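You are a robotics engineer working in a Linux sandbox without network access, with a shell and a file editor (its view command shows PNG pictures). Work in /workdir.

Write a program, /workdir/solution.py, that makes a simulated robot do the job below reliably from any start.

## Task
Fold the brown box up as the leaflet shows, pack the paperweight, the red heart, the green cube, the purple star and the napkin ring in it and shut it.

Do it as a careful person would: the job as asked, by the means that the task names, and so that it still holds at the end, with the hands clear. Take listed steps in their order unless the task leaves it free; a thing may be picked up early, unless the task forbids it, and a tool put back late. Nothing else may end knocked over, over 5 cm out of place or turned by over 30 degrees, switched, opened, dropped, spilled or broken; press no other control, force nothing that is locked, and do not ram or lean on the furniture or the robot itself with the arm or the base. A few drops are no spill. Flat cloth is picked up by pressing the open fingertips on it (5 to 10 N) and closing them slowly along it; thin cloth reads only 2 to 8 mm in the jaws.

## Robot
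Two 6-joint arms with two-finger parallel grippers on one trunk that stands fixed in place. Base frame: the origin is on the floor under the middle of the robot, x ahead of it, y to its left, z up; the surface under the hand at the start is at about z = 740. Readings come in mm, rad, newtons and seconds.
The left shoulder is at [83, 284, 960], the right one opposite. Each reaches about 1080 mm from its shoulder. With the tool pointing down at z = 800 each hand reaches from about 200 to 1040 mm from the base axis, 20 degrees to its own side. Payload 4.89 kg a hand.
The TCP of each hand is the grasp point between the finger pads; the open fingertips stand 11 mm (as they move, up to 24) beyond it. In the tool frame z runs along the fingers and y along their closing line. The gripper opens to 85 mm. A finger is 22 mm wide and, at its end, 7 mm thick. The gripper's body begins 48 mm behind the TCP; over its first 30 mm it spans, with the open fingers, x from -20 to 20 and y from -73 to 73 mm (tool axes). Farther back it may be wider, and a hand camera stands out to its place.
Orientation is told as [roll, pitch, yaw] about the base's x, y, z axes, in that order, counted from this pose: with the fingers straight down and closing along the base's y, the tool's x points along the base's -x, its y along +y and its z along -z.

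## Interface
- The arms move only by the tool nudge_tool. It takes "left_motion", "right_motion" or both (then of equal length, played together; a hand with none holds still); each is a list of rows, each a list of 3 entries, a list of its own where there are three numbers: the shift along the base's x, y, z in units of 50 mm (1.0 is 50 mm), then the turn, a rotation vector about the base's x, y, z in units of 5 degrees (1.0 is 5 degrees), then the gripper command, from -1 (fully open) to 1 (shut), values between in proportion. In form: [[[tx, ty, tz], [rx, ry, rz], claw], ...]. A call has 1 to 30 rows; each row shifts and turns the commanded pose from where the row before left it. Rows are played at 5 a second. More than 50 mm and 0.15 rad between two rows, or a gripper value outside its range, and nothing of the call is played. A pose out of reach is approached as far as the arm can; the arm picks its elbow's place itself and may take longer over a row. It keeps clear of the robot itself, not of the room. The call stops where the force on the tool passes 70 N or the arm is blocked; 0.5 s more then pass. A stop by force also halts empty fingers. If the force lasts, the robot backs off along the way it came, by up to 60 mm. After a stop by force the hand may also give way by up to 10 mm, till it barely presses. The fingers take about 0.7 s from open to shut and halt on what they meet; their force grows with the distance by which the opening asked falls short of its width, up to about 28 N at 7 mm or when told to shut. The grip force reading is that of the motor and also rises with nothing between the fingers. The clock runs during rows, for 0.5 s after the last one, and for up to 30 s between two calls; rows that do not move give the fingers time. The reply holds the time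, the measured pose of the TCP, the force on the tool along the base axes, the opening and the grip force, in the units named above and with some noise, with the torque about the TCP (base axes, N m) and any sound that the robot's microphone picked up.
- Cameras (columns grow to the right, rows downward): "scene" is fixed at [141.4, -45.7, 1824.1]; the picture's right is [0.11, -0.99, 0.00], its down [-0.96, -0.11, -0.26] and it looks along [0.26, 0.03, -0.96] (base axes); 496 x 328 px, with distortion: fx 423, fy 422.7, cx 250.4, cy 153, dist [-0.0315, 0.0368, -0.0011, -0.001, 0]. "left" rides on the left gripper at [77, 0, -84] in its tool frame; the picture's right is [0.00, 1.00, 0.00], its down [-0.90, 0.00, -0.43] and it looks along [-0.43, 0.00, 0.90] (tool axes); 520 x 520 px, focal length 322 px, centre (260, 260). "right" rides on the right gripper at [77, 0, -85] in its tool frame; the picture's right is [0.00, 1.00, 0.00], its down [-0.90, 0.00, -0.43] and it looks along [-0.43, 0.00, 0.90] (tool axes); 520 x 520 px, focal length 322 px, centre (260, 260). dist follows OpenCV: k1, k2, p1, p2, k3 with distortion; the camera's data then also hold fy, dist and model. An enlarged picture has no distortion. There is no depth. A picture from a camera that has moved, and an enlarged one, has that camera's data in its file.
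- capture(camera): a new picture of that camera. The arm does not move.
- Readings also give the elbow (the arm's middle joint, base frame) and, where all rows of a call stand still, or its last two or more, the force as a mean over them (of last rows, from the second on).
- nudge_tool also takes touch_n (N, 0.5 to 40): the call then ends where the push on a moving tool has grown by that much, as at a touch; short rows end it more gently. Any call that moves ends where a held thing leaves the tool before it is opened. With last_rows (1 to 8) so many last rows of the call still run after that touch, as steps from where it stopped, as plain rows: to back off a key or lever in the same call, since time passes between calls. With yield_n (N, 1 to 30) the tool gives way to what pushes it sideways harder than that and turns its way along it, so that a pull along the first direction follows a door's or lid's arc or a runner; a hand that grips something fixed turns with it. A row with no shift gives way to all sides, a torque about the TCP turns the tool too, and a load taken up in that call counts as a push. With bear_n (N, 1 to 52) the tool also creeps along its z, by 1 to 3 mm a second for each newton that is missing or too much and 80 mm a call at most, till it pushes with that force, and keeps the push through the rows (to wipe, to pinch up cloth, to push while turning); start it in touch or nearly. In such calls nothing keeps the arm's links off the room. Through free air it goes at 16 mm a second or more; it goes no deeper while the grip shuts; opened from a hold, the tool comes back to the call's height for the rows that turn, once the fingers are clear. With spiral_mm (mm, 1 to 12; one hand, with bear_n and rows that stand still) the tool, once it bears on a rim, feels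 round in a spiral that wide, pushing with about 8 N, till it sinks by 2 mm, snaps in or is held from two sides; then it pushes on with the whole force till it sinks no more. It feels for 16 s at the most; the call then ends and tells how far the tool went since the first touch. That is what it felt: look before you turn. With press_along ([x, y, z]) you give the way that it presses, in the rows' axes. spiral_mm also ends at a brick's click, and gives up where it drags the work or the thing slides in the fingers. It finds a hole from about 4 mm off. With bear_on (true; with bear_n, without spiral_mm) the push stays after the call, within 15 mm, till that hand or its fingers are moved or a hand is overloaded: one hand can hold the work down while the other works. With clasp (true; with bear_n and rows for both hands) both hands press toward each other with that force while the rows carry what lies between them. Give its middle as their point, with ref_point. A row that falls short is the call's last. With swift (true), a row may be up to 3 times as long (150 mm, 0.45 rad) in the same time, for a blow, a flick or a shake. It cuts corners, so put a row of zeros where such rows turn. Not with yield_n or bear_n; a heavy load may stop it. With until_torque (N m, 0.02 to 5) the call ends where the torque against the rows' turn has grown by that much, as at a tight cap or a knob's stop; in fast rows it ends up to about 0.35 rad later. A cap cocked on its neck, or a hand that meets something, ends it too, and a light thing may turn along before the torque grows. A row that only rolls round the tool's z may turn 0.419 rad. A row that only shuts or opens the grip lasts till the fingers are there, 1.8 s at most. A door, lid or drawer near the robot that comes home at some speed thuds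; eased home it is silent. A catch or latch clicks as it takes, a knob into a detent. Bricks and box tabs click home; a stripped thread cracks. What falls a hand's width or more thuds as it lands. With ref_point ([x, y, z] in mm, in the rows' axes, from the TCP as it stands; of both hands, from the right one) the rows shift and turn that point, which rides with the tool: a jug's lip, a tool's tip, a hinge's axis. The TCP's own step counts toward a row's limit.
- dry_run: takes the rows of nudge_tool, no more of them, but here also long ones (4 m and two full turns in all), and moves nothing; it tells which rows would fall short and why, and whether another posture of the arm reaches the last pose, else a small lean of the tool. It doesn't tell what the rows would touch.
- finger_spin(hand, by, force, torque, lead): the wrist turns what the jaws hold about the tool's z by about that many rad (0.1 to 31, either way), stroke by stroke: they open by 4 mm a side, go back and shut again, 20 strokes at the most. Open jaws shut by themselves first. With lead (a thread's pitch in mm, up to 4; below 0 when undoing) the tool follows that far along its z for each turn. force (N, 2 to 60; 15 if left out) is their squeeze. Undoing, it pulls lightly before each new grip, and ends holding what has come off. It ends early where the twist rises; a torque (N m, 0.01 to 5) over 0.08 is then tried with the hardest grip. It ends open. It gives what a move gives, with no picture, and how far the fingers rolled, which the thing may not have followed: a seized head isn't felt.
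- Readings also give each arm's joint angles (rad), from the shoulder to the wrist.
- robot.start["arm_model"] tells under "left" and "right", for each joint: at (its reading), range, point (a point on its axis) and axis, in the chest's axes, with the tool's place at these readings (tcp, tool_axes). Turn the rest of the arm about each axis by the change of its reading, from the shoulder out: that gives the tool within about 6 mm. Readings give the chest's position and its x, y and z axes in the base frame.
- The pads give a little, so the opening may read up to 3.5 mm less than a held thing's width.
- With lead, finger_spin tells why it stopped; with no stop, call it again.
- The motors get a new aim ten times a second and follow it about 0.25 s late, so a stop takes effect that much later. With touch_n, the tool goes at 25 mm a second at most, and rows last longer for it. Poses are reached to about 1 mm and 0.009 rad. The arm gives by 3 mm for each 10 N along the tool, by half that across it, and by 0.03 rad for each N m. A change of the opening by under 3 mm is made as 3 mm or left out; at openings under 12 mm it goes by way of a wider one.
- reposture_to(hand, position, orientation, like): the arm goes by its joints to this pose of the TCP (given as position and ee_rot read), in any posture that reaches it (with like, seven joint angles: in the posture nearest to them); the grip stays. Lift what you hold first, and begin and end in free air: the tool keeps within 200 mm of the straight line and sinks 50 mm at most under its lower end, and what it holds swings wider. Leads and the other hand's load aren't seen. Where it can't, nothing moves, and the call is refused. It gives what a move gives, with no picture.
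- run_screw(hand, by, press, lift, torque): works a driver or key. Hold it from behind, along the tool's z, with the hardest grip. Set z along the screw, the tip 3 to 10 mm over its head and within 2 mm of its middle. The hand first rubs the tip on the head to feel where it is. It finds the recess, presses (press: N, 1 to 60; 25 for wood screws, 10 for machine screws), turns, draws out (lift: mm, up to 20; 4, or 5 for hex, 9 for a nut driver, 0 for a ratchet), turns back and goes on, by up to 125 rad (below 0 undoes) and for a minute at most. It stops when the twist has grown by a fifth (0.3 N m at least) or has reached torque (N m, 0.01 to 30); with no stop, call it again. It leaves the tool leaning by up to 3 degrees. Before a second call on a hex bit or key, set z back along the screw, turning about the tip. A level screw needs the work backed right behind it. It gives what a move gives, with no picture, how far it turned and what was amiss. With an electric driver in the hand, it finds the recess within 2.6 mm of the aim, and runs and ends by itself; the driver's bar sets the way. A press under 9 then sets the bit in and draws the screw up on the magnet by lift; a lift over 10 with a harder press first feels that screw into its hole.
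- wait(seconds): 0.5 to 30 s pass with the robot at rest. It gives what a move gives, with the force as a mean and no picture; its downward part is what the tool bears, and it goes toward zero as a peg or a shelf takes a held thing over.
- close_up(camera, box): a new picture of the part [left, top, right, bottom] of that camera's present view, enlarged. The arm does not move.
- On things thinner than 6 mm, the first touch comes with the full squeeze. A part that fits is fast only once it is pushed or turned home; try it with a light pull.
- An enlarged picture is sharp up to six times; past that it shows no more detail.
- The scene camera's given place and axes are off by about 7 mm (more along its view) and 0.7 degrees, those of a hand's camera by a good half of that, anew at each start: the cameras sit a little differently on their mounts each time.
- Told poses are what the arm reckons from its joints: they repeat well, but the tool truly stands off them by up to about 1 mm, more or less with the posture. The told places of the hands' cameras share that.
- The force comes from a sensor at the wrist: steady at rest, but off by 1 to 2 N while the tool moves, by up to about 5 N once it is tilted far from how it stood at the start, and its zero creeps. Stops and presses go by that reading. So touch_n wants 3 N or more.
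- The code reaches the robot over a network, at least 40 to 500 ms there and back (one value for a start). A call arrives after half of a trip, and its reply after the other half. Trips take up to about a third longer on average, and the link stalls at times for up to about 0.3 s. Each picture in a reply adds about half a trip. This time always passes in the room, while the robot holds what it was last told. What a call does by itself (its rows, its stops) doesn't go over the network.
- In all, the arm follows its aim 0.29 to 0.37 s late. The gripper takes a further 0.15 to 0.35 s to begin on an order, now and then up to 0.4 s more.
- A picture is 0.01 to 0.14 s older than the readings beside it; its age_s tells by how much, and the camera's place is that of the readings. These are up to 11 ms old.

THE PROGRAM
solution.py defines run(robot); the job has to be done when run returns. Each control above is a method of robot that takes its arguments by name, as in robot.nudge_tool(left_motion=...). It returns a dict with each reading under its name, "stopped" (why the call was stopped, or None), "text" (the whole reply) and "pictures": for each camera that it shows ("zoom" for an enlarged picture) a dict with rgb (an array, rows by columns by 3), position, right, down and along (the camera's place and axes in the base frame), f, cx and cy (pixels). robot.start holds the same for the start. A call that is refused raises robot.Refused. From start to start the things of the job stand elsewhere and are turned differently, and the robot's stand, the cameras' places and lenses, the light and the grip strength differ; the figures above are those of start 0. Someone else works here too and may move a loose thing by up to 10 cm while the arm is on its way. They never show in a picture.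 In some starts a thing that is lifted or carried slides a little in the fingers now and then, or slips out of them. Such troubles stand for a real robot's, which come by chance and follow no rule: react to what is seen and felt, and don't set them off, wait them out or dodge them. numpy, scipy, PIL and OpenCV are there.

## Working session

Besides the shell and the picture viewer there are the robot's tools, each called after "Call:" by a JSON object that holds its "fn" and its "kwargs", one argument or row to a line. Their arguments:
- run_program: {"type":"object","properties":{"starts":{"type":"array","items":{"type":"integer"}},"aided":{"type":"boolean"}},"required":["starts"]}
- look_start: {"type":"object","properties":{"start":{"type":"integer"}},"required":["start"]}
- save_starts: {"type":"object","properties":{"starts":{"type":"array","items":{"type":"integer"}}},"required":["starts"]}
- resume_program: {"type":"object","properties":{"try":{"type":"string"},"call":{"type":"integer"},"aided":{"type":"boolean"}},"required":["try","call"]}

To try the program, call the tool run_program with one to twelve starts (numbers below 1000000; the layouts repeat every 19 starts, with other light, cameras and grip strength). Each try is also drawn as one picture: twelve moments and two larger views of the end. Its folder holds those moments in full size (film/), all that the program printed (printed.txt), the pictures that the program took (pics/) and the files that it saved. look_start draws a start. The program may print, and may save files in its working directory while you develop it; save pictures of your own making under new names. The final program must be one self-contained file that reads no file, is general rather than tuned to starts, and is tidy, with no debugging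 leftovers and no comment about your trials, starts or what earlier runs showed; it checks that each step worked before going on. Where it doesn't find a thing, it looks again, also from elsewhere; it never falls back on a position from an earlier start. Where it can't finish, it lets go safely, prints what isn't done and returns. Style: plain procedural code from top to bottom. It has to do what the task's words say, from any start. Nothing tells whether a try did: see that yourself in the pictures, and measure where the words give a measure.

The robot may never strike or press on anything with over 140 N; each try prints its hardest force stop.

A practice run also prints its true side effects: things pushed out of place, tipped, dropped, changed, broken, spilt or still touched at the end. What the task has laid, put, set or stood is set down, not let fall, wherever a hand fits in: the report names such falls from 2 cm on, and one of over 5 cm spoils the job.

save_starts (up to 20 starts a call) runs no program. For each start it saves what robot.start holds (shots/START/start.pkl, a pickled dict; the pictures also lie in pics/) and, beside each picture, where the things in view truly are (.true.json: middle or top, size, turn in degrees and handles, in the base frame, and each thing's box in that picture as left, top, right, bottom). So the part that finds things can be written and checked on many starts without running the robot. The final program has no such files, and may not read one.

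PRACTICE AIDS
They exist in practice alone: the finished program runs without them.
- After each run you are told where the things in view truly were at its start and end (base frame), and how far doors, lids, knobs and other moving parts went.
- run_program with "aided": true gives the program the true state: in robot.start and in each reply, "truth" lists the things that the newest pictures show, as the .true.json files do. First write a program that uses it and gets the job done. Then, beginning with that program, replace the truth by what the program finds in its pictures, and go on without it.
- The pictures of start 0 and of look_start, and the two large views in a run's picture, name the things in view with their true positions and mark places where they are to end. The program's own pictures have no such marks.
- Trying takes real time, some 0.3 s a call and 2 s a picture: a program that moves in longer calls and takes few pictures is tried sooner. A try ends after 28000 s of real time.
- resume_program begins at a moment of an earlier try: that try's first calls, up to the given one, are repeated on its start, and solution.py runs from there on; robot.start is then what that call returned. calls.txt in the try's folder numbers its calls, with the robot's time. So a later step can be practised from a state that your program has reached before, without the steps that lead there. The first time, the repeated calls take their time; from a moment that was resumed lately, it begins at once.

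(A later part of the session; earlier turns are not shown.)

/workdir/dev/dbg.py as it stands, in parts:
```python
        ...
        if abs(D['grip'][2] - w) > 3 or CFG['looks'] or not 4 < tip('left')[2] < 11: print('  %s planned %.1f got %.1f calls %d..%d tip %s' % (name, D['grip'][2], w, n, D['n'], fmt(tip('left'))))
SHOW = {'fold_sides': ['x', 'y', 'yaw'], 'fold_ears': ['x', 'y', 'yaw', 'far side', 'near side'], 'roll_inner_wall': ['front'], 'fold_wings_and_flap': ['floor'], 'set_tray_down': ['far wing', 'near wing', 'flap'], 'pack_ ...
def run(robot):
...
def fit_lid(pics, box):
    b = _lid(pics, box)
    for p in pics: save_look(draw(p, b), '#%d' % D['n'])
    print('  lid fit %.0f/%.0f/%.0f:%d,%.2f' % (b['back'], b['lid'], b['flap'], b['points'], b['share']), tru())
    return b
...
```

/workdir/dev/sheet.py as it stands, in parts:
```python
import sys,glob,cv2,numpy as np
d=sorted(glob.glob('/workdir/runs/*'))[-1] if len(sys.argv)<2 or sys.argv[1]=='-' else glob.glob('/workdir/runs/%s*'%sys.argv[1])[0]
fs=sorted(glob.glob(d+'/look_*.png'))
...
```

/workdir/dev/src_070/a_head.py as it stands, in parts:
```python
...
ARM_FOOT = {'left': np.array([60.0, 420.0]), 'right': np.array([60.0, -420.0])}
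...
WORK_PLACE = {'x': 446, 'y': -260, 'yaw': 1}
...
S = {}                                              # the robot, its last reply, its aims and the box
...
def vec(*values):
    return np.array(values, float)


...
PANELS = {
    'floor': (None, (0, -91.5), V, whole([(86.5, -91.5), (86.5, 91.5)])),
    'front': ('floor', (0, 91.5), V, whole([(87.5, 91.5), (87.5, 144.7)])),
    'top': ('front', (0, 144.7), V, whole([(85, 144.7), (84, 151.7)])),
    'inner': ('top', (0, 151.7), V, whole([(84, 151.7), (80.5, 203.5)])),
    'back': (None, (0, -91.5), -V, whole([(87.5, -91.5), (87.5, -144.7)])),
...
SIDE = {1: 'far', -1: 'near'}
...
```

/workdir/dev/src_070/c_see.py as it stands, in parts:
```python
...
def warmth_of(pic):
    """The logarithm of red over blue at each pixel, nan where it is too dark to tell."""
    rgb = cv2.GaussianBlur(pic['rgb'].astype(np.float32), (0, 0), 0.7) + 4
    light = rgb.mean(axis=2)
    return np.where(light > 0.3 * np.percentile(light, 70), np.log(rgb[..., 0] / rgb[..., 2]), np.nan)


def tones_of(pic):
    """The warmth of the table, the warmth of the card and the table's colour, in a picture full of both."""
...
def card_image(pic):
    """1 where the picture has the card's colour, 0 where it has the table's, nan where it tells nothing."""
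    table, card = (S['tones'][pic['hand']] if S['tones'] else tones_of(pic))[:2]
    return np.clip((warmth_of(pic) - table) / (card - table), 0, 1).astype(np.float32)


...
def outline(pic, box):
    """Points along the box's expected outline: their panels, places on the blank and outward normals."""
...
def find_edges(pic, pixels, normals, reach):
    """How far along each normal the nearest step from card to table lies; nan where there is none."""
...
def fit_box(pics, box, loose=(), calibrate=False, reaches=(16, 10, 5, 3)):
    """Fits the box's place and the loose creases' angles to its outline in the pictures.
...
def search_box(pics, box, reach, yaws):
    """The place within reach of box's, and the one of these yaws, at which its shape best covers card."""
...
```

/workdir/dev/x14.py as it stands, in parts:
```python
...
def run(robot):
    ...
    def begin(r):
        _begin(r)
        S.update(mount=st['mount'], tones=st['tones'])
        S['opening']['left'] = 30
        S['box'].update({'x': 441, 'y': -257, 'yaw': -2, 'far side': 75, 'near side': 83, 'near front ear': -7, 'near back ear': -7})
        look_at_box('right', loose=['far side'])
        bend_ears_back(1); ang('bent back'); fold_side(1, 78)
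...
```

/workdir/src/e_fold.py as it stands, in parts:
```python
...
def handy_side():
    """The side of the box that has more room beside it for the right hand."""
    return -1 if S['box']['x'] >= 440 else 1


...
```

View /workdir/view/s.png

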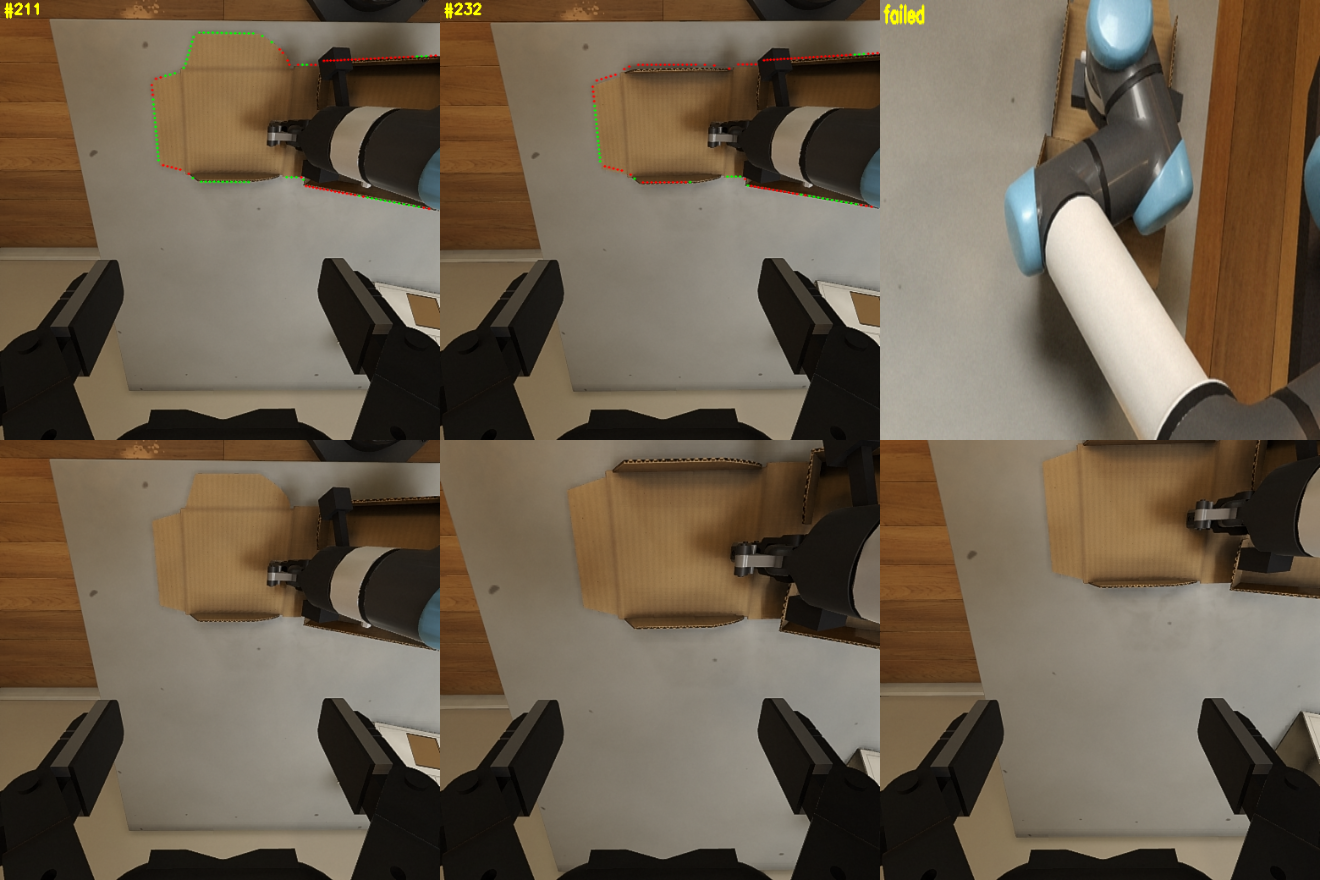

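```bash
cd /workdir && cat > dev/off.py <<'E'
"""Offline helpers: the program's code with saved pictures."""
import glob,json,pickle,sys,cv2,numpy as np
exec(''.join(open(f).read() for f in sorted(glob.glob('/workdir/src/*.py'))))
def load(d,n):
    f=glob.glob('/workdir/runs/%s/pics/%03d_*.png'%(d,n))[0]; j=json.load(open(f[:-3]+'json'))
    pic=dict(j,hand=f.split('_')[-1][:-4],rgb=cv2.imread(f)[...,::-1].copy())
    for key in ('position','right','down','along'): pic[key]=vec(*pic[key])
    pic['card']=card_image(pic); return pic
def state(d,s): S.update(pickle.load(open('/workdir/runs/%s/state_%s.pkl'%(d,s),'rb'))[1])
def draw(pic, box, im=None):
    im = pic['rgb'][..., ::-1].copy() if im is None else im; _, _, px, n = outline(pic, box)
    for p, s in zip(px, find_edges(pic, px, n, 3)): cv2.circle(im, (int(p[0] * 16), int(p[1] * 16)), 14, (0, 255, 0) if abs(s) < 2 else (0, 0, 255), -1, cv2.LINE_AA, 4)
    return im
def cardim(pic):
    c=pic['card']; im=cv2.cvtColor(np.uint8(np.nan_to_num(c)*255),cv2.COLOR_GRAY2BGR); im[np.isnan(c)]=(120,0,0); return im
E
cat runs/080_start1913/pics/249_right.json; python3 - <<'E'
exec(open('/workdir/dev/off.py').read())
d='080_start1913'; state(d,'fold_wings_and_flap'); print(S['tones'],S['mount'])
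ims=[]
for n,w in ((220,{}),(228,{'far wing':90}),(249,{'far wing':90,'near wing':90}),(271,{'far wing':90,'near wing':90}),(273,{'far wing':90,'near wing':90}),(275,{'far wing':90,'near wing':90})):
    p=load(d,n); b=fit_box([p],{**S['box'],**w},list(w)[-1:]); print(n,[round(b[k],1) for k in ('x','y','yaw','far wing','near wing','points','share')])
    ims.append(draw(p,b,cardim(p))[:400])
cv2.imwrite('view/s.png',np.vstack([np.hstack(ims[:3]),np.hstack(ims[3:])]))
E
```

```text
{"position": [426.2, -528.7, 1096.1], "right": [-0.0191, 0.9998, -0.001], "down": [0.9017, 0.0177, 0.4321], "along": [0.4321, 0.0074, -0.9019], "f": 321.8, "cx": 260.0, "cy": 260.0, "age_s": 0.04}{'left': array([1.375e-01, 5.125e-01, 1.730e+02, 1.630e+02, 1.500e+02]), 'right': array([8.750e-02, 5.625e-01, 1.400e+02, 1.350e+02, 1.260e+02])} {'left': array([ 2.28890245,  1.91104692,  3.97096375,  0.05885614,  0.11883763,
       -0.06172493]), 'right': array([-2.29108127,  3.93089128,  3.66049033, -0.05562186,  0.5146963 ,
        0.37025348])}
220 [np.float64(450.4), np.float64(-266.2), np.float64(1.1), 0.0, 0.0, np.int64(170), np.float64(0.7)]
228 [np.float64(447.8), np.float64(-267.9), np.float64(1.6), np.float64(44.4), 0.0, np.int64(56), np.float64(0.5)]
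249 [np.float64(452.0), np.float64(-269.7), np.float64(0.1), 90, np.float64(58.4), np.int64(47), np.float64(0.5)]
271 [np.float64(452.0), np.float64(-269.7), np.float64(0.7), 90, np.float64(90.8), np.int64(58), np.float64(0.5)]
273 [np.float64(451.7), np.float64(-270.4), np.float64(0.8), 90, np.float64(90.0), np.int64(66), np.float64(1.0)]
275 [np.float64(452.1), np.float64(-270.2), np.float64(0.7), 90, np.float64(89.4), np.int64(68), np.float64(0.7)]
```

View /workdir/view/s.png

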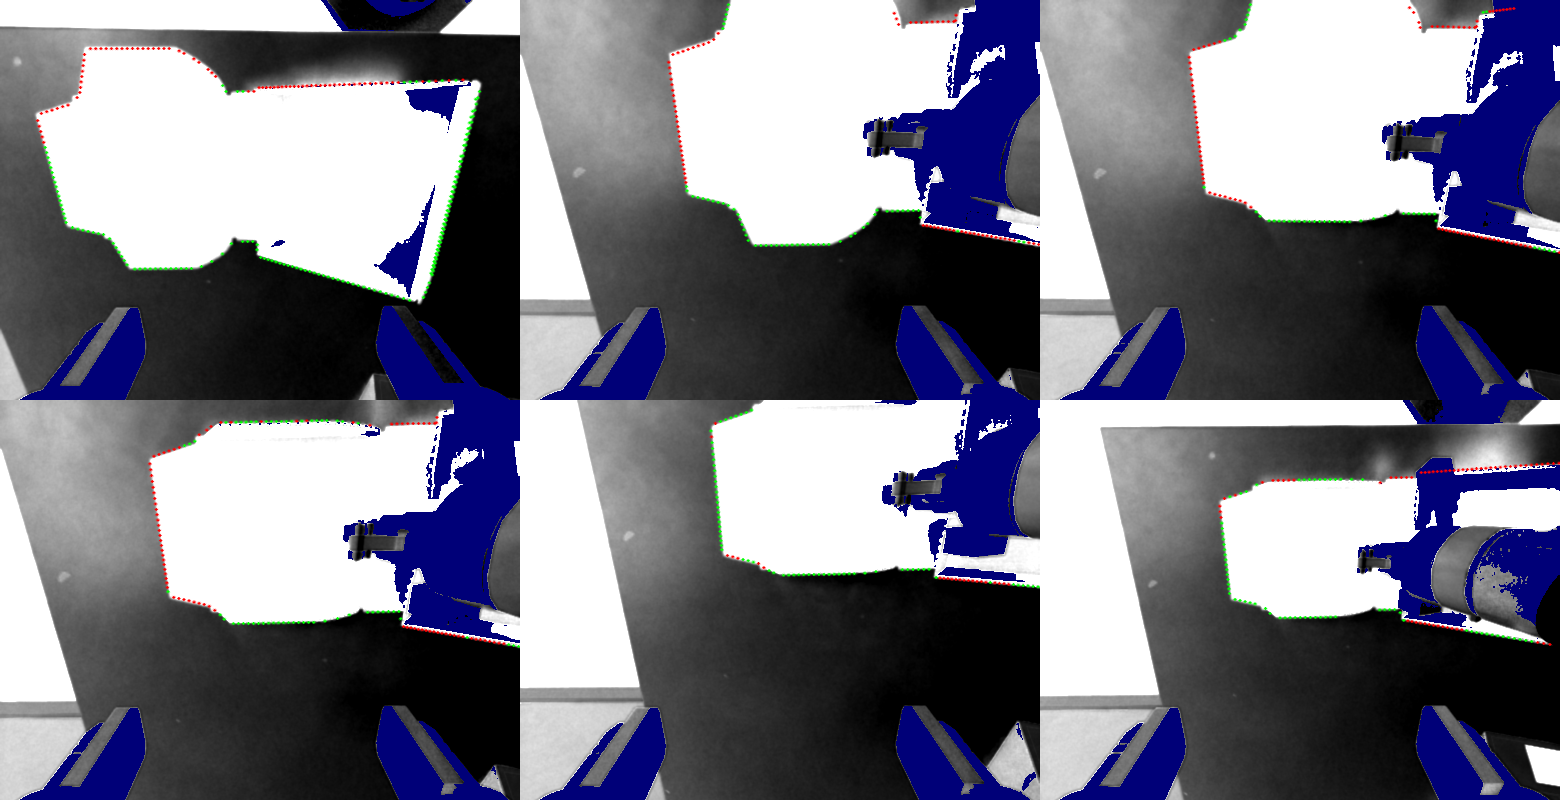

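```bash
cd /workdir && nproc && cat src/f_pack.py src/g_shut.py
```

```text
2


# ---------------------------------------------------------------- packing

def colour_mask(pic, low, high):
    grey = S['tones'][pic['hand']][2:]
    rgb = cv2.GaussianBlur(pic['rgb'].astype(np.float32), (0, 0), 0.8) * grey.mean() / grey
    hsv = cv2.cvtColor(np.float32(rgb / 255), cv2.COLOR_RGB2HSV)
    return np.float32(((hsv[..., 0] - low) % 360 < high - low) & (hsv[..., 1] > 0.33) & (hsv[..., 2] > 0.07))


def level_grid(middle, half, cell):
    span = np.arange(-half, half + 1) * cell
    return middle + np.stack([*np.meshgrid(span, span), np.zeros((len(span),) * 2)], axis=-1)


def match_outline(pic, mask, name, near):
    """Lays a thing's outline over its colour near this point of its top. Its glossy sides count for less."""
    _, height, corners = THINGS[name]
    half = 50
    grid = level_grid(near, half + 25, 1)
    seen = np.nan_to_num(sample(mask, project(pic, grid)))
    eye = camera(pic)[0] - near
    foot = eye[:2] * height / (eye[2] + height)
    best = (-np.inf,)
    for angle in range(0, 360, 4):
        shape = np.array(corners) @ turn(UP, angle)[:2, :2].T + half
        layers = np.zeros((5, 2 * half + 1, 2 * half + 1), np.float32)
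        for layer, f in zip(layers, np.linspace(0, 1, 5)):
            cv2.fillPoly(layer, [np.int32((shape + f * foot) * 16)], 1, shift=4)
        top, body = layers[0], np.max(layers, axis=0)
        band, rim = top - cv2.erode(top, np.ones((7, 7))), cv2.dilate(body, np.ones((13, 13))) - body
        _, score, _, (i, j) = cv2.minMaxLoc(cv2.matchTemplate(seen, 0.6 * band + 0.4 * body - rim, cv2.TM_CCORR))
        if score > best[0]:
            best = (score, np.s_[j:j + 2 * half + 1, i:i + 2 * half + 1], top, band, rim)
    _, window, top, band, rim = best
    points = grid[window][top > 0] * (1, 1, 0) + UP * TABLE
    share = seen[window][band > 0].mean() - seen[window][rim > 0].mean()
    return {'middle': points.mean(axis=0), 'points': points, 'share': share}


def sight(pic, name):
    """Where the picture shows a thing: its middle, the points it covers and what share of its outline shows."""
    hues, height, _ = THINGS[name]
    mask = colour_mask(pic, *hues)
    grid = level_grid(vec(*pic['position'][:2], TABLE + 6 + height), 300, 2)
    seen = np.uint8(sample(mask, project(pic, grid)) > 0.5)
    count, labels, stats, _ = cv2.connectedComponentsWithStats(cv2.dilate(seen, np.ones((7, 7))))
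    blobs = [grid[(labels == i) & (seen > 0)] for i in range(1, count) if 12 < stats[i, 2:4].max() < 50]
    blobs = [blob for blob in sorted(blobs, key=len)[-3:] if len(blob) > 25]
    sights = [match_outline(pic, mask, name, (blob.min(axis=0) + blob.max(axis=0)) / 2) for blob in blobs]
    return max(sights, key=lambda found: found['share'], default=None)


def scan_for(name):
    """Looks over the table from high up till this thing shows, and notes where the others are too."""
    for x, y in ((420, 200), (540, 260), (400, 0), (380, 380), (450, -220)):
        travel('left', (vec(x, y, 1216), DOWN_TOOL, 85, 1))
        pic = picture('left')
        seen = {other: sight(pic, other) for other in THINGS}
        seen = {other: found['middle'] for other, found in seen.items() if found and found['share'] > 0.4}
        S['places'].update(seen)
        if name in seen:
            return
    raise Failed(f'the {name} was not found')


def inspect(name):
    """Looks at a thing from close by, and from other sides where glare or the like hides part of it."""
    sights = []
    for side, height in ((150, 100), (80, 100), (220, 100), (150, 200), (100, 80), (190, 80)):
        if name not in S['places'] or (side > 200 and not sights):
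            scan_for(name)
        travel('left', at(in_box_frame(S['places'][name]) + UP * height, tool(turn(UP, side) @ U), 85), 80)
        seen = sight(picture('left'), name)
        if seen and seen['share'] > 0.3:
            centred = np.linalg.norm(seen['middle'] - S['places'][name]) < 40
            S['places'][name] = seen['middle']
            sights.append(seen)
            if centred and seen['share'] > 0.65:
                return seen
    if not sights:
        raise Failed(f'the {name} was not recognised')
    return max(sights[-3:], key=lambda found: found['share'])


def obstacles_to(name):
    """The other things as rows of u, v and radius: the packed ones point by point."""
    loose = [(*in_box_frame(S['places'][other])[:2], 27) for other in S['places'] if other not in (name, *S['packed'])]
    return np.array(loose + [(u, v, 0) for points in S['packed'].values() for u, v, _ in points]).reshape(-1, 3)


def gap(point, obstacles):
    return np.min(np.linalg.norm(obstacles[:, :2] - point[:2], axis=1) - obstacles[:, 2], initial=np.inf)


def depth_in_box(point):
    return 87 - np.abs(point[:2]).max()


def room(middle, closing, opening, obstacles):
    """How far the fingers stay from the obstacles and, where they flare out, from the box's walls."""
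    side = np.sign(depth_in_box(middle))
    return min(min(gap(middle + way * (opening / 2 + 5), obstacles) - 12,
                   side * depth_in_box(middle + way * (opening / 2 + 22)) - 14) for way in (closing, -closing))


def choose_grip(name, seen, play):
    """The narrowest grip on a thing that leaves the fingers this play: its middle, camera side and width."""
    middle = in_box_frame(seen['middle'])
    points = in_box_frame(seen['points']) - middle
    obstacles = obstacles_to(name)
    grips = []
    for angle in range(60, 240, 2):
        side = turn(UP, angle) @ U
        closing = np.cross(UP, side)
        between = (points @ closing)[np.abs(points @ side) <= 11]
        centre, width = middle + closing * (between.max() + between.min()) / 2, np.ptp(between)
        cost = width + abs(angle - 150) / 50 - 3 * min(room(centre, closing, width + play, obstacles), 0)
        grips.append((cost, centre, side, width))
    return min(grips, key=lambda grip: grip[0])[1:]


def holding():
    return S['opening']['left'] == 0 and S['reply']['left_width'] > 15


def pick_up(name, seen, must_see):
    """Grips a thing low down, unless a last look shows that it has moved. Tells whether it is in the jaws."""
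    boxed = depth_in_box(in_box_frame(seen['middle'])) > 0
    play = 11 if boxed else 20 if seen['share'] > 0.65 else 32
    centre, side, width = choose_grip(name, seen, play)
    axes, opening = tool(side), width + play
    height = 70 if depth_in_box(centre) > -100 else 50
    travel('left', at(centre + UP * height, axes, opening), height)
    again = sight(picture('left'), name)
    if again and again['share'] > 0.55:
        S['places'][name] = again['middle']
        if np.linalg.norm(again['middle'] - seen['middle']) > 6:
            return False
    elif must_see:
        return False
    if not go('left', at(centre + UP * 13, axes, opening, rows=8), touch_n=5):
        feel('left', -UP * 16)
    if tip('left')[2] > 14:
        return False
    growth = np.linalg.norm(tip_offset(axes, width) - tip_offset(axes, opening))
    go('left', shifted('left', UP * (growth + 2), 2), STILL)
    go('left', (None, None, width - 12, 6), (None, None, 0, 2), STILL)
    if not holding():
        jaws('left', opening)
    return holding()


def choose_slot(name, width):
    """The first slot that has room for the thing and the fingers, or else the one with the most."""
    obstacles = obstacles_to(name)
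    radius = np.linalg.norm(THINGS[name][2], axis=1).max()

    def spare(slot):
        middle, closing = vec(*slot[0], 0), np.cross(UP, slot[1])
        return min(0, room(middle, closing, width + 10, obstacles), gap(middle, obstacles) - radius)

    return max(SLOTS, key=spare)


def check_box_place(height, opening):
    """Looks at the open box, and draws it back if it has been moved away."""
    look_at_box('left', 20, height, opening=opening)
    if not at_work_place(35, 10):
        draw_to_work_place()
        park('right', 220)


def carried_over(p, axes, rows=1):
    """The way point of a held thing: low, but near the box so high that it may slide down in the jaws."""
    return vec(*p[:2], TABLE + np.interp(depth_in_box(in_box_frame(p)), (-130, -50), (100, 130))), axes, None, rows


def set_in_box(name):
    """Carries the held thing over the front wall, lowers it till it rests and lets go, unless it slips out."""
    width = S['reply']['left_width']
    place, side = choose_slot(name, width)

    def over_slot(height, rows):
        return at(vec(*place, height), tool(side), width)[0], tool(side), None, rows

    for _ in range(5):
        way = [shifted('left', UP * 10, 3), carried_over(*S['aim']['left'], 4)]
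        way += [carried_over(p, axes) for p, axes, _ in rows_through('left', [over_slot(80, 14)])]
        stop = go('left', *way, over_slot(80, 2), STILL, carrying=True)
        if not stop and holding():
            go('left', over_slot(14, 14), touch_n=4, carrying=True)
            stop = holding() and feel('left', -UP * 22, carrying=True)
        S['places'][name] = vec(*pose('left')[0][:2], TABLE)
        if not holding():
            return
        if stop and 'left the tool' not in stop:
            if tip('left')[2] < 48:
                jaws('left', min(width + 10, 85))
                return
            check_box_place(200, 0)
    raise Failed(f'the {name} could not be lowered into the box')


def pack(name):
    """Packs a thing, and tries to have it lie clear of where the wings and the flap go."""
    for attempt in range(10):
        seen = inspect(name)
        points = in_box_frame(seen['points'])
        clear = np.abs(points[:, 0]).max() < 79 and points[:, 1].max() < 76
        if depth_in_box(points.mean(axis=0)) > 10 and (clear or attempt > 5):
            S['packed'][name] = points[::20]
            return
        if pick_up(name, seen, must_see=attempt % 2 == 0):
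            set_in_box(name)
            check_box_place(240, 85)
    raise Failed(f'the {name} could not be packed')


def pack_things():
    park('right', 220)
    for name in THINGS:
        pack(name)


# ---------------------------------------------------------------- shutting the lid

def on_lid(back, slope, lean, along=75, off=0, opening=85, rows=3):
    """The way point with the front fingertip on the lid's outside, at these angles of back wall and lid."""
    hinge = swung(vec(0, -91.5, HALF), -V, UP, 53.2, back, 0)
    return at(swung(hinge, -V, UP, along, slope, HALF + off), tool(-U, lean, -V), opening, UP, rows)


def astride(slope, rows=3):
    """The way point with the rear fingertip behind the top of the back wall and the front one on the lid."""
    return at(vec(0, -91, 48), tool(-U, 185 - slope, -V), 85, -V, rows)


def before_front(v, z, rows=1):
    return at(vec(0, v, z), tool(-V, 60, V), 0, rows=rows)


def swing_lid_over():
    """The right hand swings the lid over the tray, while the left one keeps the box from sliding away."""
    back, slope = S['box']['back'], S['box']['back'] + S['box']['lid']
    travel('left', at(vec(0, 160, 110), tool(-U, 20, V), 0), 240)
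    go('left', before_front(160, 110), before_front(125, 40), before_front(99 if slope < 140 else 125, 40, 4))
    if slope < 55:
        travel('right', on_lid(back, slope, 60, 225, 50, 0), 220)
        way = [on_lid(back, slope, 60, 125, 45, 0), on_lid(back + 12, slope + 15, 60, 125, 12, 0)]
    else:
        travel('right', on_lid(back, slope, min(185 - slope, 60), 100, 90), 240)
        way = [on_lid(back, slope, min(185 - slope, 60), 90, 10)]
    way += [on_lid(*step) for step in ((60, 72, 60, 100), (80, 100, 60), (90, 120, 55)) if step[1] > slope + 5]
    way += [astride(step) for step in (135, 143, 151) if step > slope + 5]
    if go('right', *way, astride(max(slope, 159)), touch_n=18):
        raise Failed('the lid met something on its way')


def on_flap(slope, bend, along, rows=2):
    """The way point with the left fingertips on the flap's outside, at this slope of the lid and bend of the flap."""
    hinge = swung(vec(0, -91.5, 54.5), -V, UP, 173, slope, 0)
    return before_front(*swung(hinge, -V, UP, along, slope + bend, HALF + 2)[1:], rows)


def tuck_flap_in(deeper):
    """The left hand bends the flap in till it is behind the front wall, and the right one presses the lid home."""
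    slope = np.clip(S['box']['back'] + S['box']['lid'], 158, 165)
    arc = [on_flap(slope, bend, 33 - bend / 50) for bend in np.linspace(10, 103 + deeper, 9)]
    go('left', before_front(135, 45), before_front(135, 135), *arc, STILL)
    jammed = move(left=[on_flap(164.5, 104 + deeper, 31, 5), on_flap(168, 100 + deeper, 22, 4)],
                  right=[astride(166, 5), astride(170, 4)], touch_n=18)
    go('left', before_front(110, 84, 3), before_front(160, 110), at(vec(0, 160, 110), tool(-U, 20, V), 0))
    if not jammed and not go('right', astride(176, 6), touch_n=18):
        go('right', astride(181, 6), STILL)
        wait(5)
    go('right', shifted('right', vec(0, -5, 10), 3), shifted('right', vec(0, -70, 110)))
    park('right', 240)


def fit_lid(pics, box):
    """The angles of back wall, lid and flap with which the box best covers the card in the pictures."""
    states = [(back, lid, flap) for back in range(30, 81, 10) for lid in range(2, 93, 6) for flap in (25, 55)]
    states += [(88, lid, flap) for lid in range(92, 58, -3) for flap in (90, 55)]
    for _ in range(2):
        guesses = [dict(box, back=back, lid=lid, flap=flap) for back, lid, flap in states]
        box = max(guesses, key=lambda guess: sum(card_covered(pic, guess) for pic in pics))
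        box = fit_box(pics, box, ['back', 'lid', 'flap'] if box['back'] < 88 else [])
    return box


def look_at_lid():
    """Measures from the front and from behind how far back wall and lid are shut."""
    pics = []
    for hand, v in (('left', 90), ('right', -110)):
        travel(hand, at(vec(-40, v, 300), tool(-U), 85), 240)
        pics.append(picture(hand))
        park(hand, 240)
    S['box'] = fit_lid(pics, S['box'])
    if not matches_well(S['box']):
        raise Failed('the lid was not recognised')


def shut_lid():
    """Leaflet step 8."""
    look_at_box('left', -20, 280, loose=['back', 'lid'])
    for deeper in (0, 3, 6):
        swing_lid_over()
        tuck_flap_in(deeper)
        wait(5)
        look_at_lid()
        if S['box']['back'] + S['box']['lid'] > 176:
            return
    raise Failed('the lid did not stay shut')
```

```bash
cd /workdir && cat > dev/replay.py <<'E'
"""replay.py variant: the box looks of earlier whole tries, fitted again offline."""
import os; os.environ['OMP_NUM_THREADS']='1'; os.environ['OPENBLAS_NUM_THREADS']='1'
exec(open('/workdir/dev/off.py').read()); cv2.setNumThreads(1)
variant=sys.argv[1]
if os.path.exists('/workdir/dev/var_%s.py'%variant): exec(open('/workdir/dev/var_%s.py'%variant).read())
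def replay(d):
    fs=[f for f in sorted(glob.glob('/workdir/runs/%s/pics/*.png'%d)) if ('left' in f[-10:] or 'right' in f[-10:]) and '/000_' not in f]
    ns=[int(f.split('/')[-1][:3]) for f in fs]; hands=''.join(f.split('_')[-1][0] for f in fs)
    if not hands.startswith('lrlllrrr'+'r'*8+'l'*5+'r'*8): return None
    S.update(tones={},mount={h:np.zeros(6) for h in ARM_FOOT},box=dict.fromkeys([*PANELS,'x','y','yaw'],0.0))
    pics=[load(d,n) for n in ns[:8]]; out=[]
    b=fit_box(pics[:2],search_box(pics[:2],dict(S['box'],x=480,y=-100),400,range(-60,61,3)),calibrate=True); out.append(b)
    b=fit_box(pics,b,calibrate=True); S['box']=b
    out.append(min((fit_box([p],b,reaches=()) for p in pics[2:]),key=lambda b:b['share']))
    for hand in ARM_FOOT: S['tones'][hand]=np.median([tones_of(p) for p in pics[2:] if p['hand']==hand],axis=0)
    a,c=SIDE[handy_side()],SIDE[-handy_side()]; both=['far side','near side']
    st=[({},[]),({a+' side':86,a+' front ear':-10,a+' back ear':-10},[a+' side']),({},[a+' side']),(WORK_PLACE,[a+' side']),({},[]),
        ({c+' side':86,c+' front ear':-10,c+' back ear':-10},[c+' side']),({'far back ear':95,'near back ear':95},both),({},[]),({},[]),
        ({'far front ear':95,'near front ear':95},both),({},[]),(dict(front=48,top=8,inner=2),['front']),({'front':90,'top':88,'inner':92,'far side':89,'near side':89},['front']),
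        ({'front':90},[]),({'floor':45},['floor']),({},['floor']),({'far wing':89},['far wing']),({'near wing':89},['near wing']),({'flap':59},['flap']),({},['floor']),({'floor':0,'back':25},['back','lid'])]
    for n,(up,loose) in zip(ns[8:],st):
        p=load(d,n); S['box']={**S['box'],**up}; b=fit_box([p],S['box'],loose)
        if b['share']<0.6:
            b=max(b,fit_box([p],search_box([p],S['box'],120,S['box']['yaw']+np.arange(-12,13,3)),loose),key=lambda b:b['points'])
        out.append(dict(b,loose=loose)); S['box']=b
    if hands.endswith('llr'):
        b=fit_box([load(d,ns[-3])],S['box'],['back','lid']); out.append(dict(b,loose=['back','lid']))
        b=fit_lid([load(d,n) for n in ns[-2:]],b); out.append(dict(b,loose=['back','lid']))
    return out
res={}
for d in sorted(x.split('/')[-1] for x in glob.glob('/workdir/runs/*')):
    if d[:3] in sys.argv[2].split(','):
        r=replay(d)
        if r: res[d]=r; pickle.dump(res,open('/workdir/dev/res_%s.pkl'%variant,'wb'))
E
cat > dev/var_tint.py <<'E'
def card_image(pic):
    table, card = (S['tones'][pic['hand']] if S['tones'] else tones_of(pic))[:2]
    level, tint = np.float32((warmth_of(pic) - table) / (card - table)), 0
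    for _ in range(2):                              # the light tints the table differently from place to place
        bare = np.abs(level - tint) < 0.45
        total, weight = (cv2.GaussianBlur(np.float32(image), (0, 0), 15) for image in (np.where(bare, level, 0), bare))
        tint = total / (weight + 0.02)
    return np.clip(level - tint, 0, 1)
E
python3 - <<'E'
exec(open('/workdir/dev/off.py').read()); exec(open('/workdir/dev/var_tint.py').read())
d='080_start1913'; state(d,'fold_wings_and_flap')
ims=[]
for n,w in ((220,{}),(228,{}),(249,{'far wing':90}),(271,{'far wing':90,'near wing':90}),(273,{'far wing':90,'near wing':90}),(275,{'far wing':90,'near wing':90})):
    p=load(d,n); b=fit_box([p],{**S['box'],**w},list(w)[-1:]); print(n,*['%.2f'%b[k] for k in ('x','y','yaw','far wing','near wing','points','share')])
    ims.append(draw(p,b,cardim(p))[:400])
cv2.imwrite('view/s.png',np.vstack([np.hstack(ims[:3]),np.hstack(ims[3:])]))
E
```

```text
220 450.13 -266.12 0.91 0.00 0.00 227.00 0.92
228 449.98 -266.95 1.06 0.00 0.00 102.00 1.00
249 452.86 -268.64 0.20 92.32 0.00 97.00 0.98
271 451.92 -268.78 0.88 90.00 90.57 103.00 0.96
273 451.58 -268.90 0.89 90.00 90.00 73.00 1.07
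275 452.23 -268.61 0.77 90.00 90.04 89.00 0.98
```

View /workdir/view/s.png

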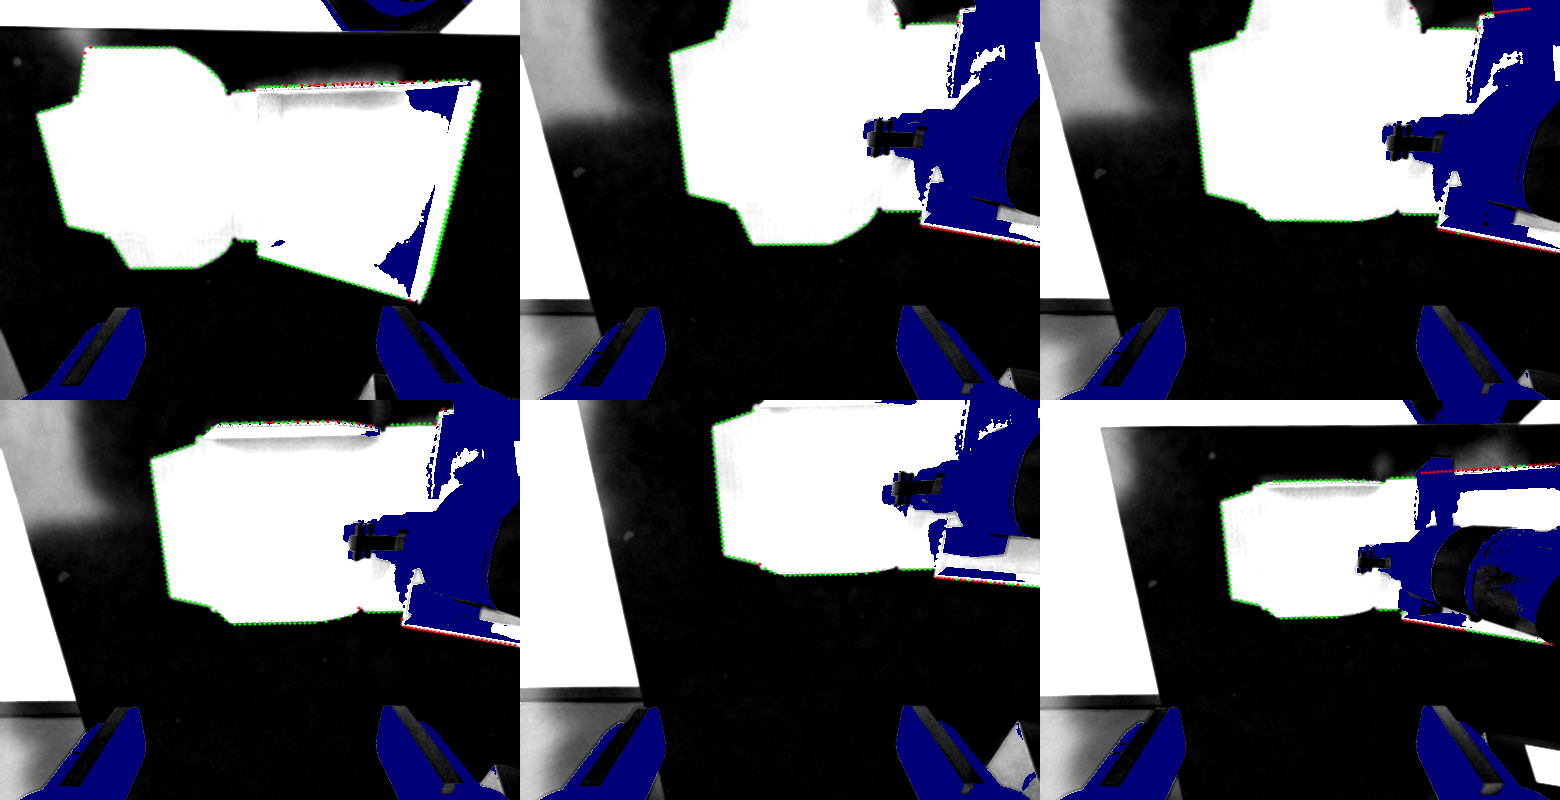

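```bash
cd /workdir && (timeout 3000 python3 dev/replay.py old 056,060,061,062,063,069,070,080 > /tmp/o.log 2>&1 & timeout 3000 python3 dev/replay.py tint 056,060,061,062,063,069,070,080 > /tmp/t.log 2>&1; wait); cat /tmp/o.log /tmp/t.log | tail
```

```text
(no output)
```

```bash
cd /workdir && cat > dev/cmp.py <<'E'
import pickle,sys,numpy as np
A,B=(pickle.load(open('/workdir/dev/res_%s.pkl'%v,'rb')) for v in sys.argv[1:3])
ks=[k for k in A if k in B]; print(len(ks))
names='two survey hold side1 draw1 draw2 hold side2 bears draw holdR fears front0 front1 locked draw floor holdL fwing nwing flap floor down shut0 lid'.split()
for i,n in enumerate(names):
    kk=[k for k in ks if len(A[k])>i]
    a=[A[k][i] for k in kk]; b=[B[k][i] for k in kk]
    f=lambda r,key:np.array([x[key] for x in r],float)
    s='%-7s share %.2f/%.2f -> %.2f/%.2f  pts %3d/%3d -> %3d/%3d '%(n,f(a,'share').min(),np.median(f(a,'share')),f(b,'share').min(),np.median(f(b,'share')),f(a,'points').min(),np.median(f(a,'points')),f(b,'points').min(),np.median(f(b,'points')))
    for key in ['x','y','yaw']+[l for l in a[0].get('loose',[]) if all(l in x.get('loose',[]) for x in a)]:
        d=f(b,key)-f(a,key); s+=' %s %.1f(%.1f..%.1f)'%(key[:6],np.median(d),d.min(),d.max())
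    print(s)
E
python3 dev/cmp.py old tint
```

```text
59
two     share 0.90/1.00 -> 0.90/1.00  pts 177/207 -> 177/208  x -0.4(-6.2..4.7) y -0.2(-11.4..9.7) yaw 0.0(-0.8..0.3)
survey  share 0.59/0.88 -> 0.59/0.93  pts  88/162 ->  88/167  x 0.3(0.1..0.7) y 0.0(-0.5..0.4) yaw -0.0(-0.5..0.1)
hold    share 0.61/0.95 -> 0.65/0.97  pts 107/184 -> 116/194  x 0.3(-0.2..1.0) y 0.1(-0.4..0.6) yaw -0.0(-0.4..0.1)
side1   share 0.60/0.87 -> 0.62/0.90  pts 104/164 -> 106/174  x 0.3(-0.2..1.1) y 0.1(-0.5..0.5) yaw -0.0(-0.4..0.0)
draw1   share 0.65/0.89 -> 0.67/0.90  pts 137/194 -> 140/197  x 0.3(-0.3..1.0) y -0.0(-0.3..0.4) yaw -0.0(-0.4..0.1)
draw2   share 0.69/0.92 -> 0.82/0.92  pts 149/204 -> 173/204  x 0.3(-0.2..1.1) y 0.1(-0.2..0.4) yaw 0.0(-0.4..0.1)
hold    share 0.66/0.95 -> 0.82/0.95  pts 127/185 -> 150/186  x 0.3(-0.2..1.1) y 0.2(-0.3..0.6) yaw 0.0(-0.4..0.1)
side2   share 0.64/0.87 -> 0.81/0.88  pts 125/171 -> 151/171  x 0.3(-0.3..1.1) y 0.2(-0.4..0.5) yaw 0.0(-0.4..0.1)
bears   share 0.65/0.93 -> 0.86/0.94  pts 131/184 -> 165/186  x 0.4(-0.1..1.1) y 0.2(-0.5..0.7) yaw -0.0(-0.4..0.1) far si 0.2(-0.3..0.7) near s -0.1(-0.6..0.8)
draw    share 0.66/0.92 -> 0.88/0.93  pts 151/207 -> 188/207  x 0.4(-0.1..1.1) y 0.0(-0.4..0.3) yaw 0.0(-0.4..0.1)
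holdR   share 0.66/0.79 -> 0.75/0.82  pts  96/120 ->  95/125  x 0.4(-0.0..0.8) y -0.0(-1.5..1.4) yaw -0.0(-0.4..0.1)
fears   share 0.75/0.84 -> 0.80/0.88  pts 102/128 -> 107/130  x 0.2(-0.4..0.6) y -0.1(-1.2..0.8) yaw -0.1(-0.4..0.1) far si -0.1(-0.7..0.4) near s 0.3(-0.2..2.0)
front0  share 0.79/0.88 -> 0.81/0.88  pts 108/135 -> 106/133  x 0.1(-0.4..0.6) y -0.1(-0.5..0.4) yaw -0.1(-0.4..0.1)
front1  share 0.66/0.75 -> 0.71/0.78  pts  96/124 ->  97/124  x 0.1(-0.4..0.5) y -0.2(-1.2..4.6) yaw -0.1(-0.4..0.1) front -0.3(-3.4..2.3)
locked  share 0.84/0.94 -> 0.88/0.96  pts 139/157 -> 139/164  x 0.4(-0.2..1.0) y -0.0(-0.4..0.4) yaw -0.1(-0.5..0.1) front -0.2(-0.7..0.1)
draw    share 0.73/0.97 -> 0.79/0.97  pts 166/218 -> 180/218  x 0.4(0.1..0.9) y 0.1(-0.1..0.4) yaw 0.0(-0.4..0.2)
floor   share 0.71/0.95 -> 0.91/0.98  pts 171/234 -> 209/241  x 0.4(-0.5..1.3) y 0.1(-0.2..0.4) yaw 0.0(-0.4..0.3) floor -0.1(-0.4..0.5)
holdL   share 0.53/0.89 -> 0.80/0.98  pts  54/ 99 ->  98/107  x 0.8(-0.3..2.5) y 0.8(0.3..1.2) yaw -0.2(-0.5..0.1) floor 0.1(-1.0..2.4)
fwing   share 0.64/0.94 -> 0.75/1.03  pts  67/ 98 ->  79/104  x 0.4(-0.8..1.8) y 0.9(0.3..1.4) yaw 0.0(-0.5..0.2) far wi 0.5(-1.4..1.0)
nwing   share 0.63/0.96 -> 0.72/1.00  pts  69/111 ->  72/114  x 0.4(-0.3..2.0) y 1.0(0.4..1.3) yaw -0.0(-0.4..0.1) near w -0.3(-6.2..1.3)
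flap    share 0.30/0.98 -> 0.71/1.02  pts  31/106 ->  76/110  x 0.5(-0.3..2.1) y 0.2(-0.3..0.9) yaw -0.0(-0.4..0.2) flap 0.7(-18.4..1.8)
floor   share 0.67/0.96 -> 0.72/0.98  pts  48/224 ->  53/226  x 0.4(-0.8..1.4) y 0.1(-0.6..13.1) yaw 0.0(-0.4..0.4) floor -0.1(-1.1..5.0)
down    share 0.50/0.91 -> 0.66/0.96  pts  54/163 ->  68/163  x 0.5(0.1..0.9) y 0.1(-0.1..0.8) yaw 0.1(-0.4..0.4) back -1.0(-14.9..1.4) lid 0.8(-1.2..17.0)
shut0   share 0.76/0.87 -> 0.83/0.95  pts 121/156 -> 127/166  x 0.3(-0.1..0.7) y 0.1(-0.2..0.5) yaw 0.1(-0.3..0.4) back -0.5(-2.1..1.2) lid 0.2(-1.1..1.7)
lid     share 0.75/0.84 -> 0.75/0.86  pts 267/333 -> 269/330  x 0.4(0.0..0.8) y 0.1(-0.1..0.4) yaw 0.0(-0.4..0.2) back 0.0(0.0..0.0) lid 0.0(-3.0..3.0)
```

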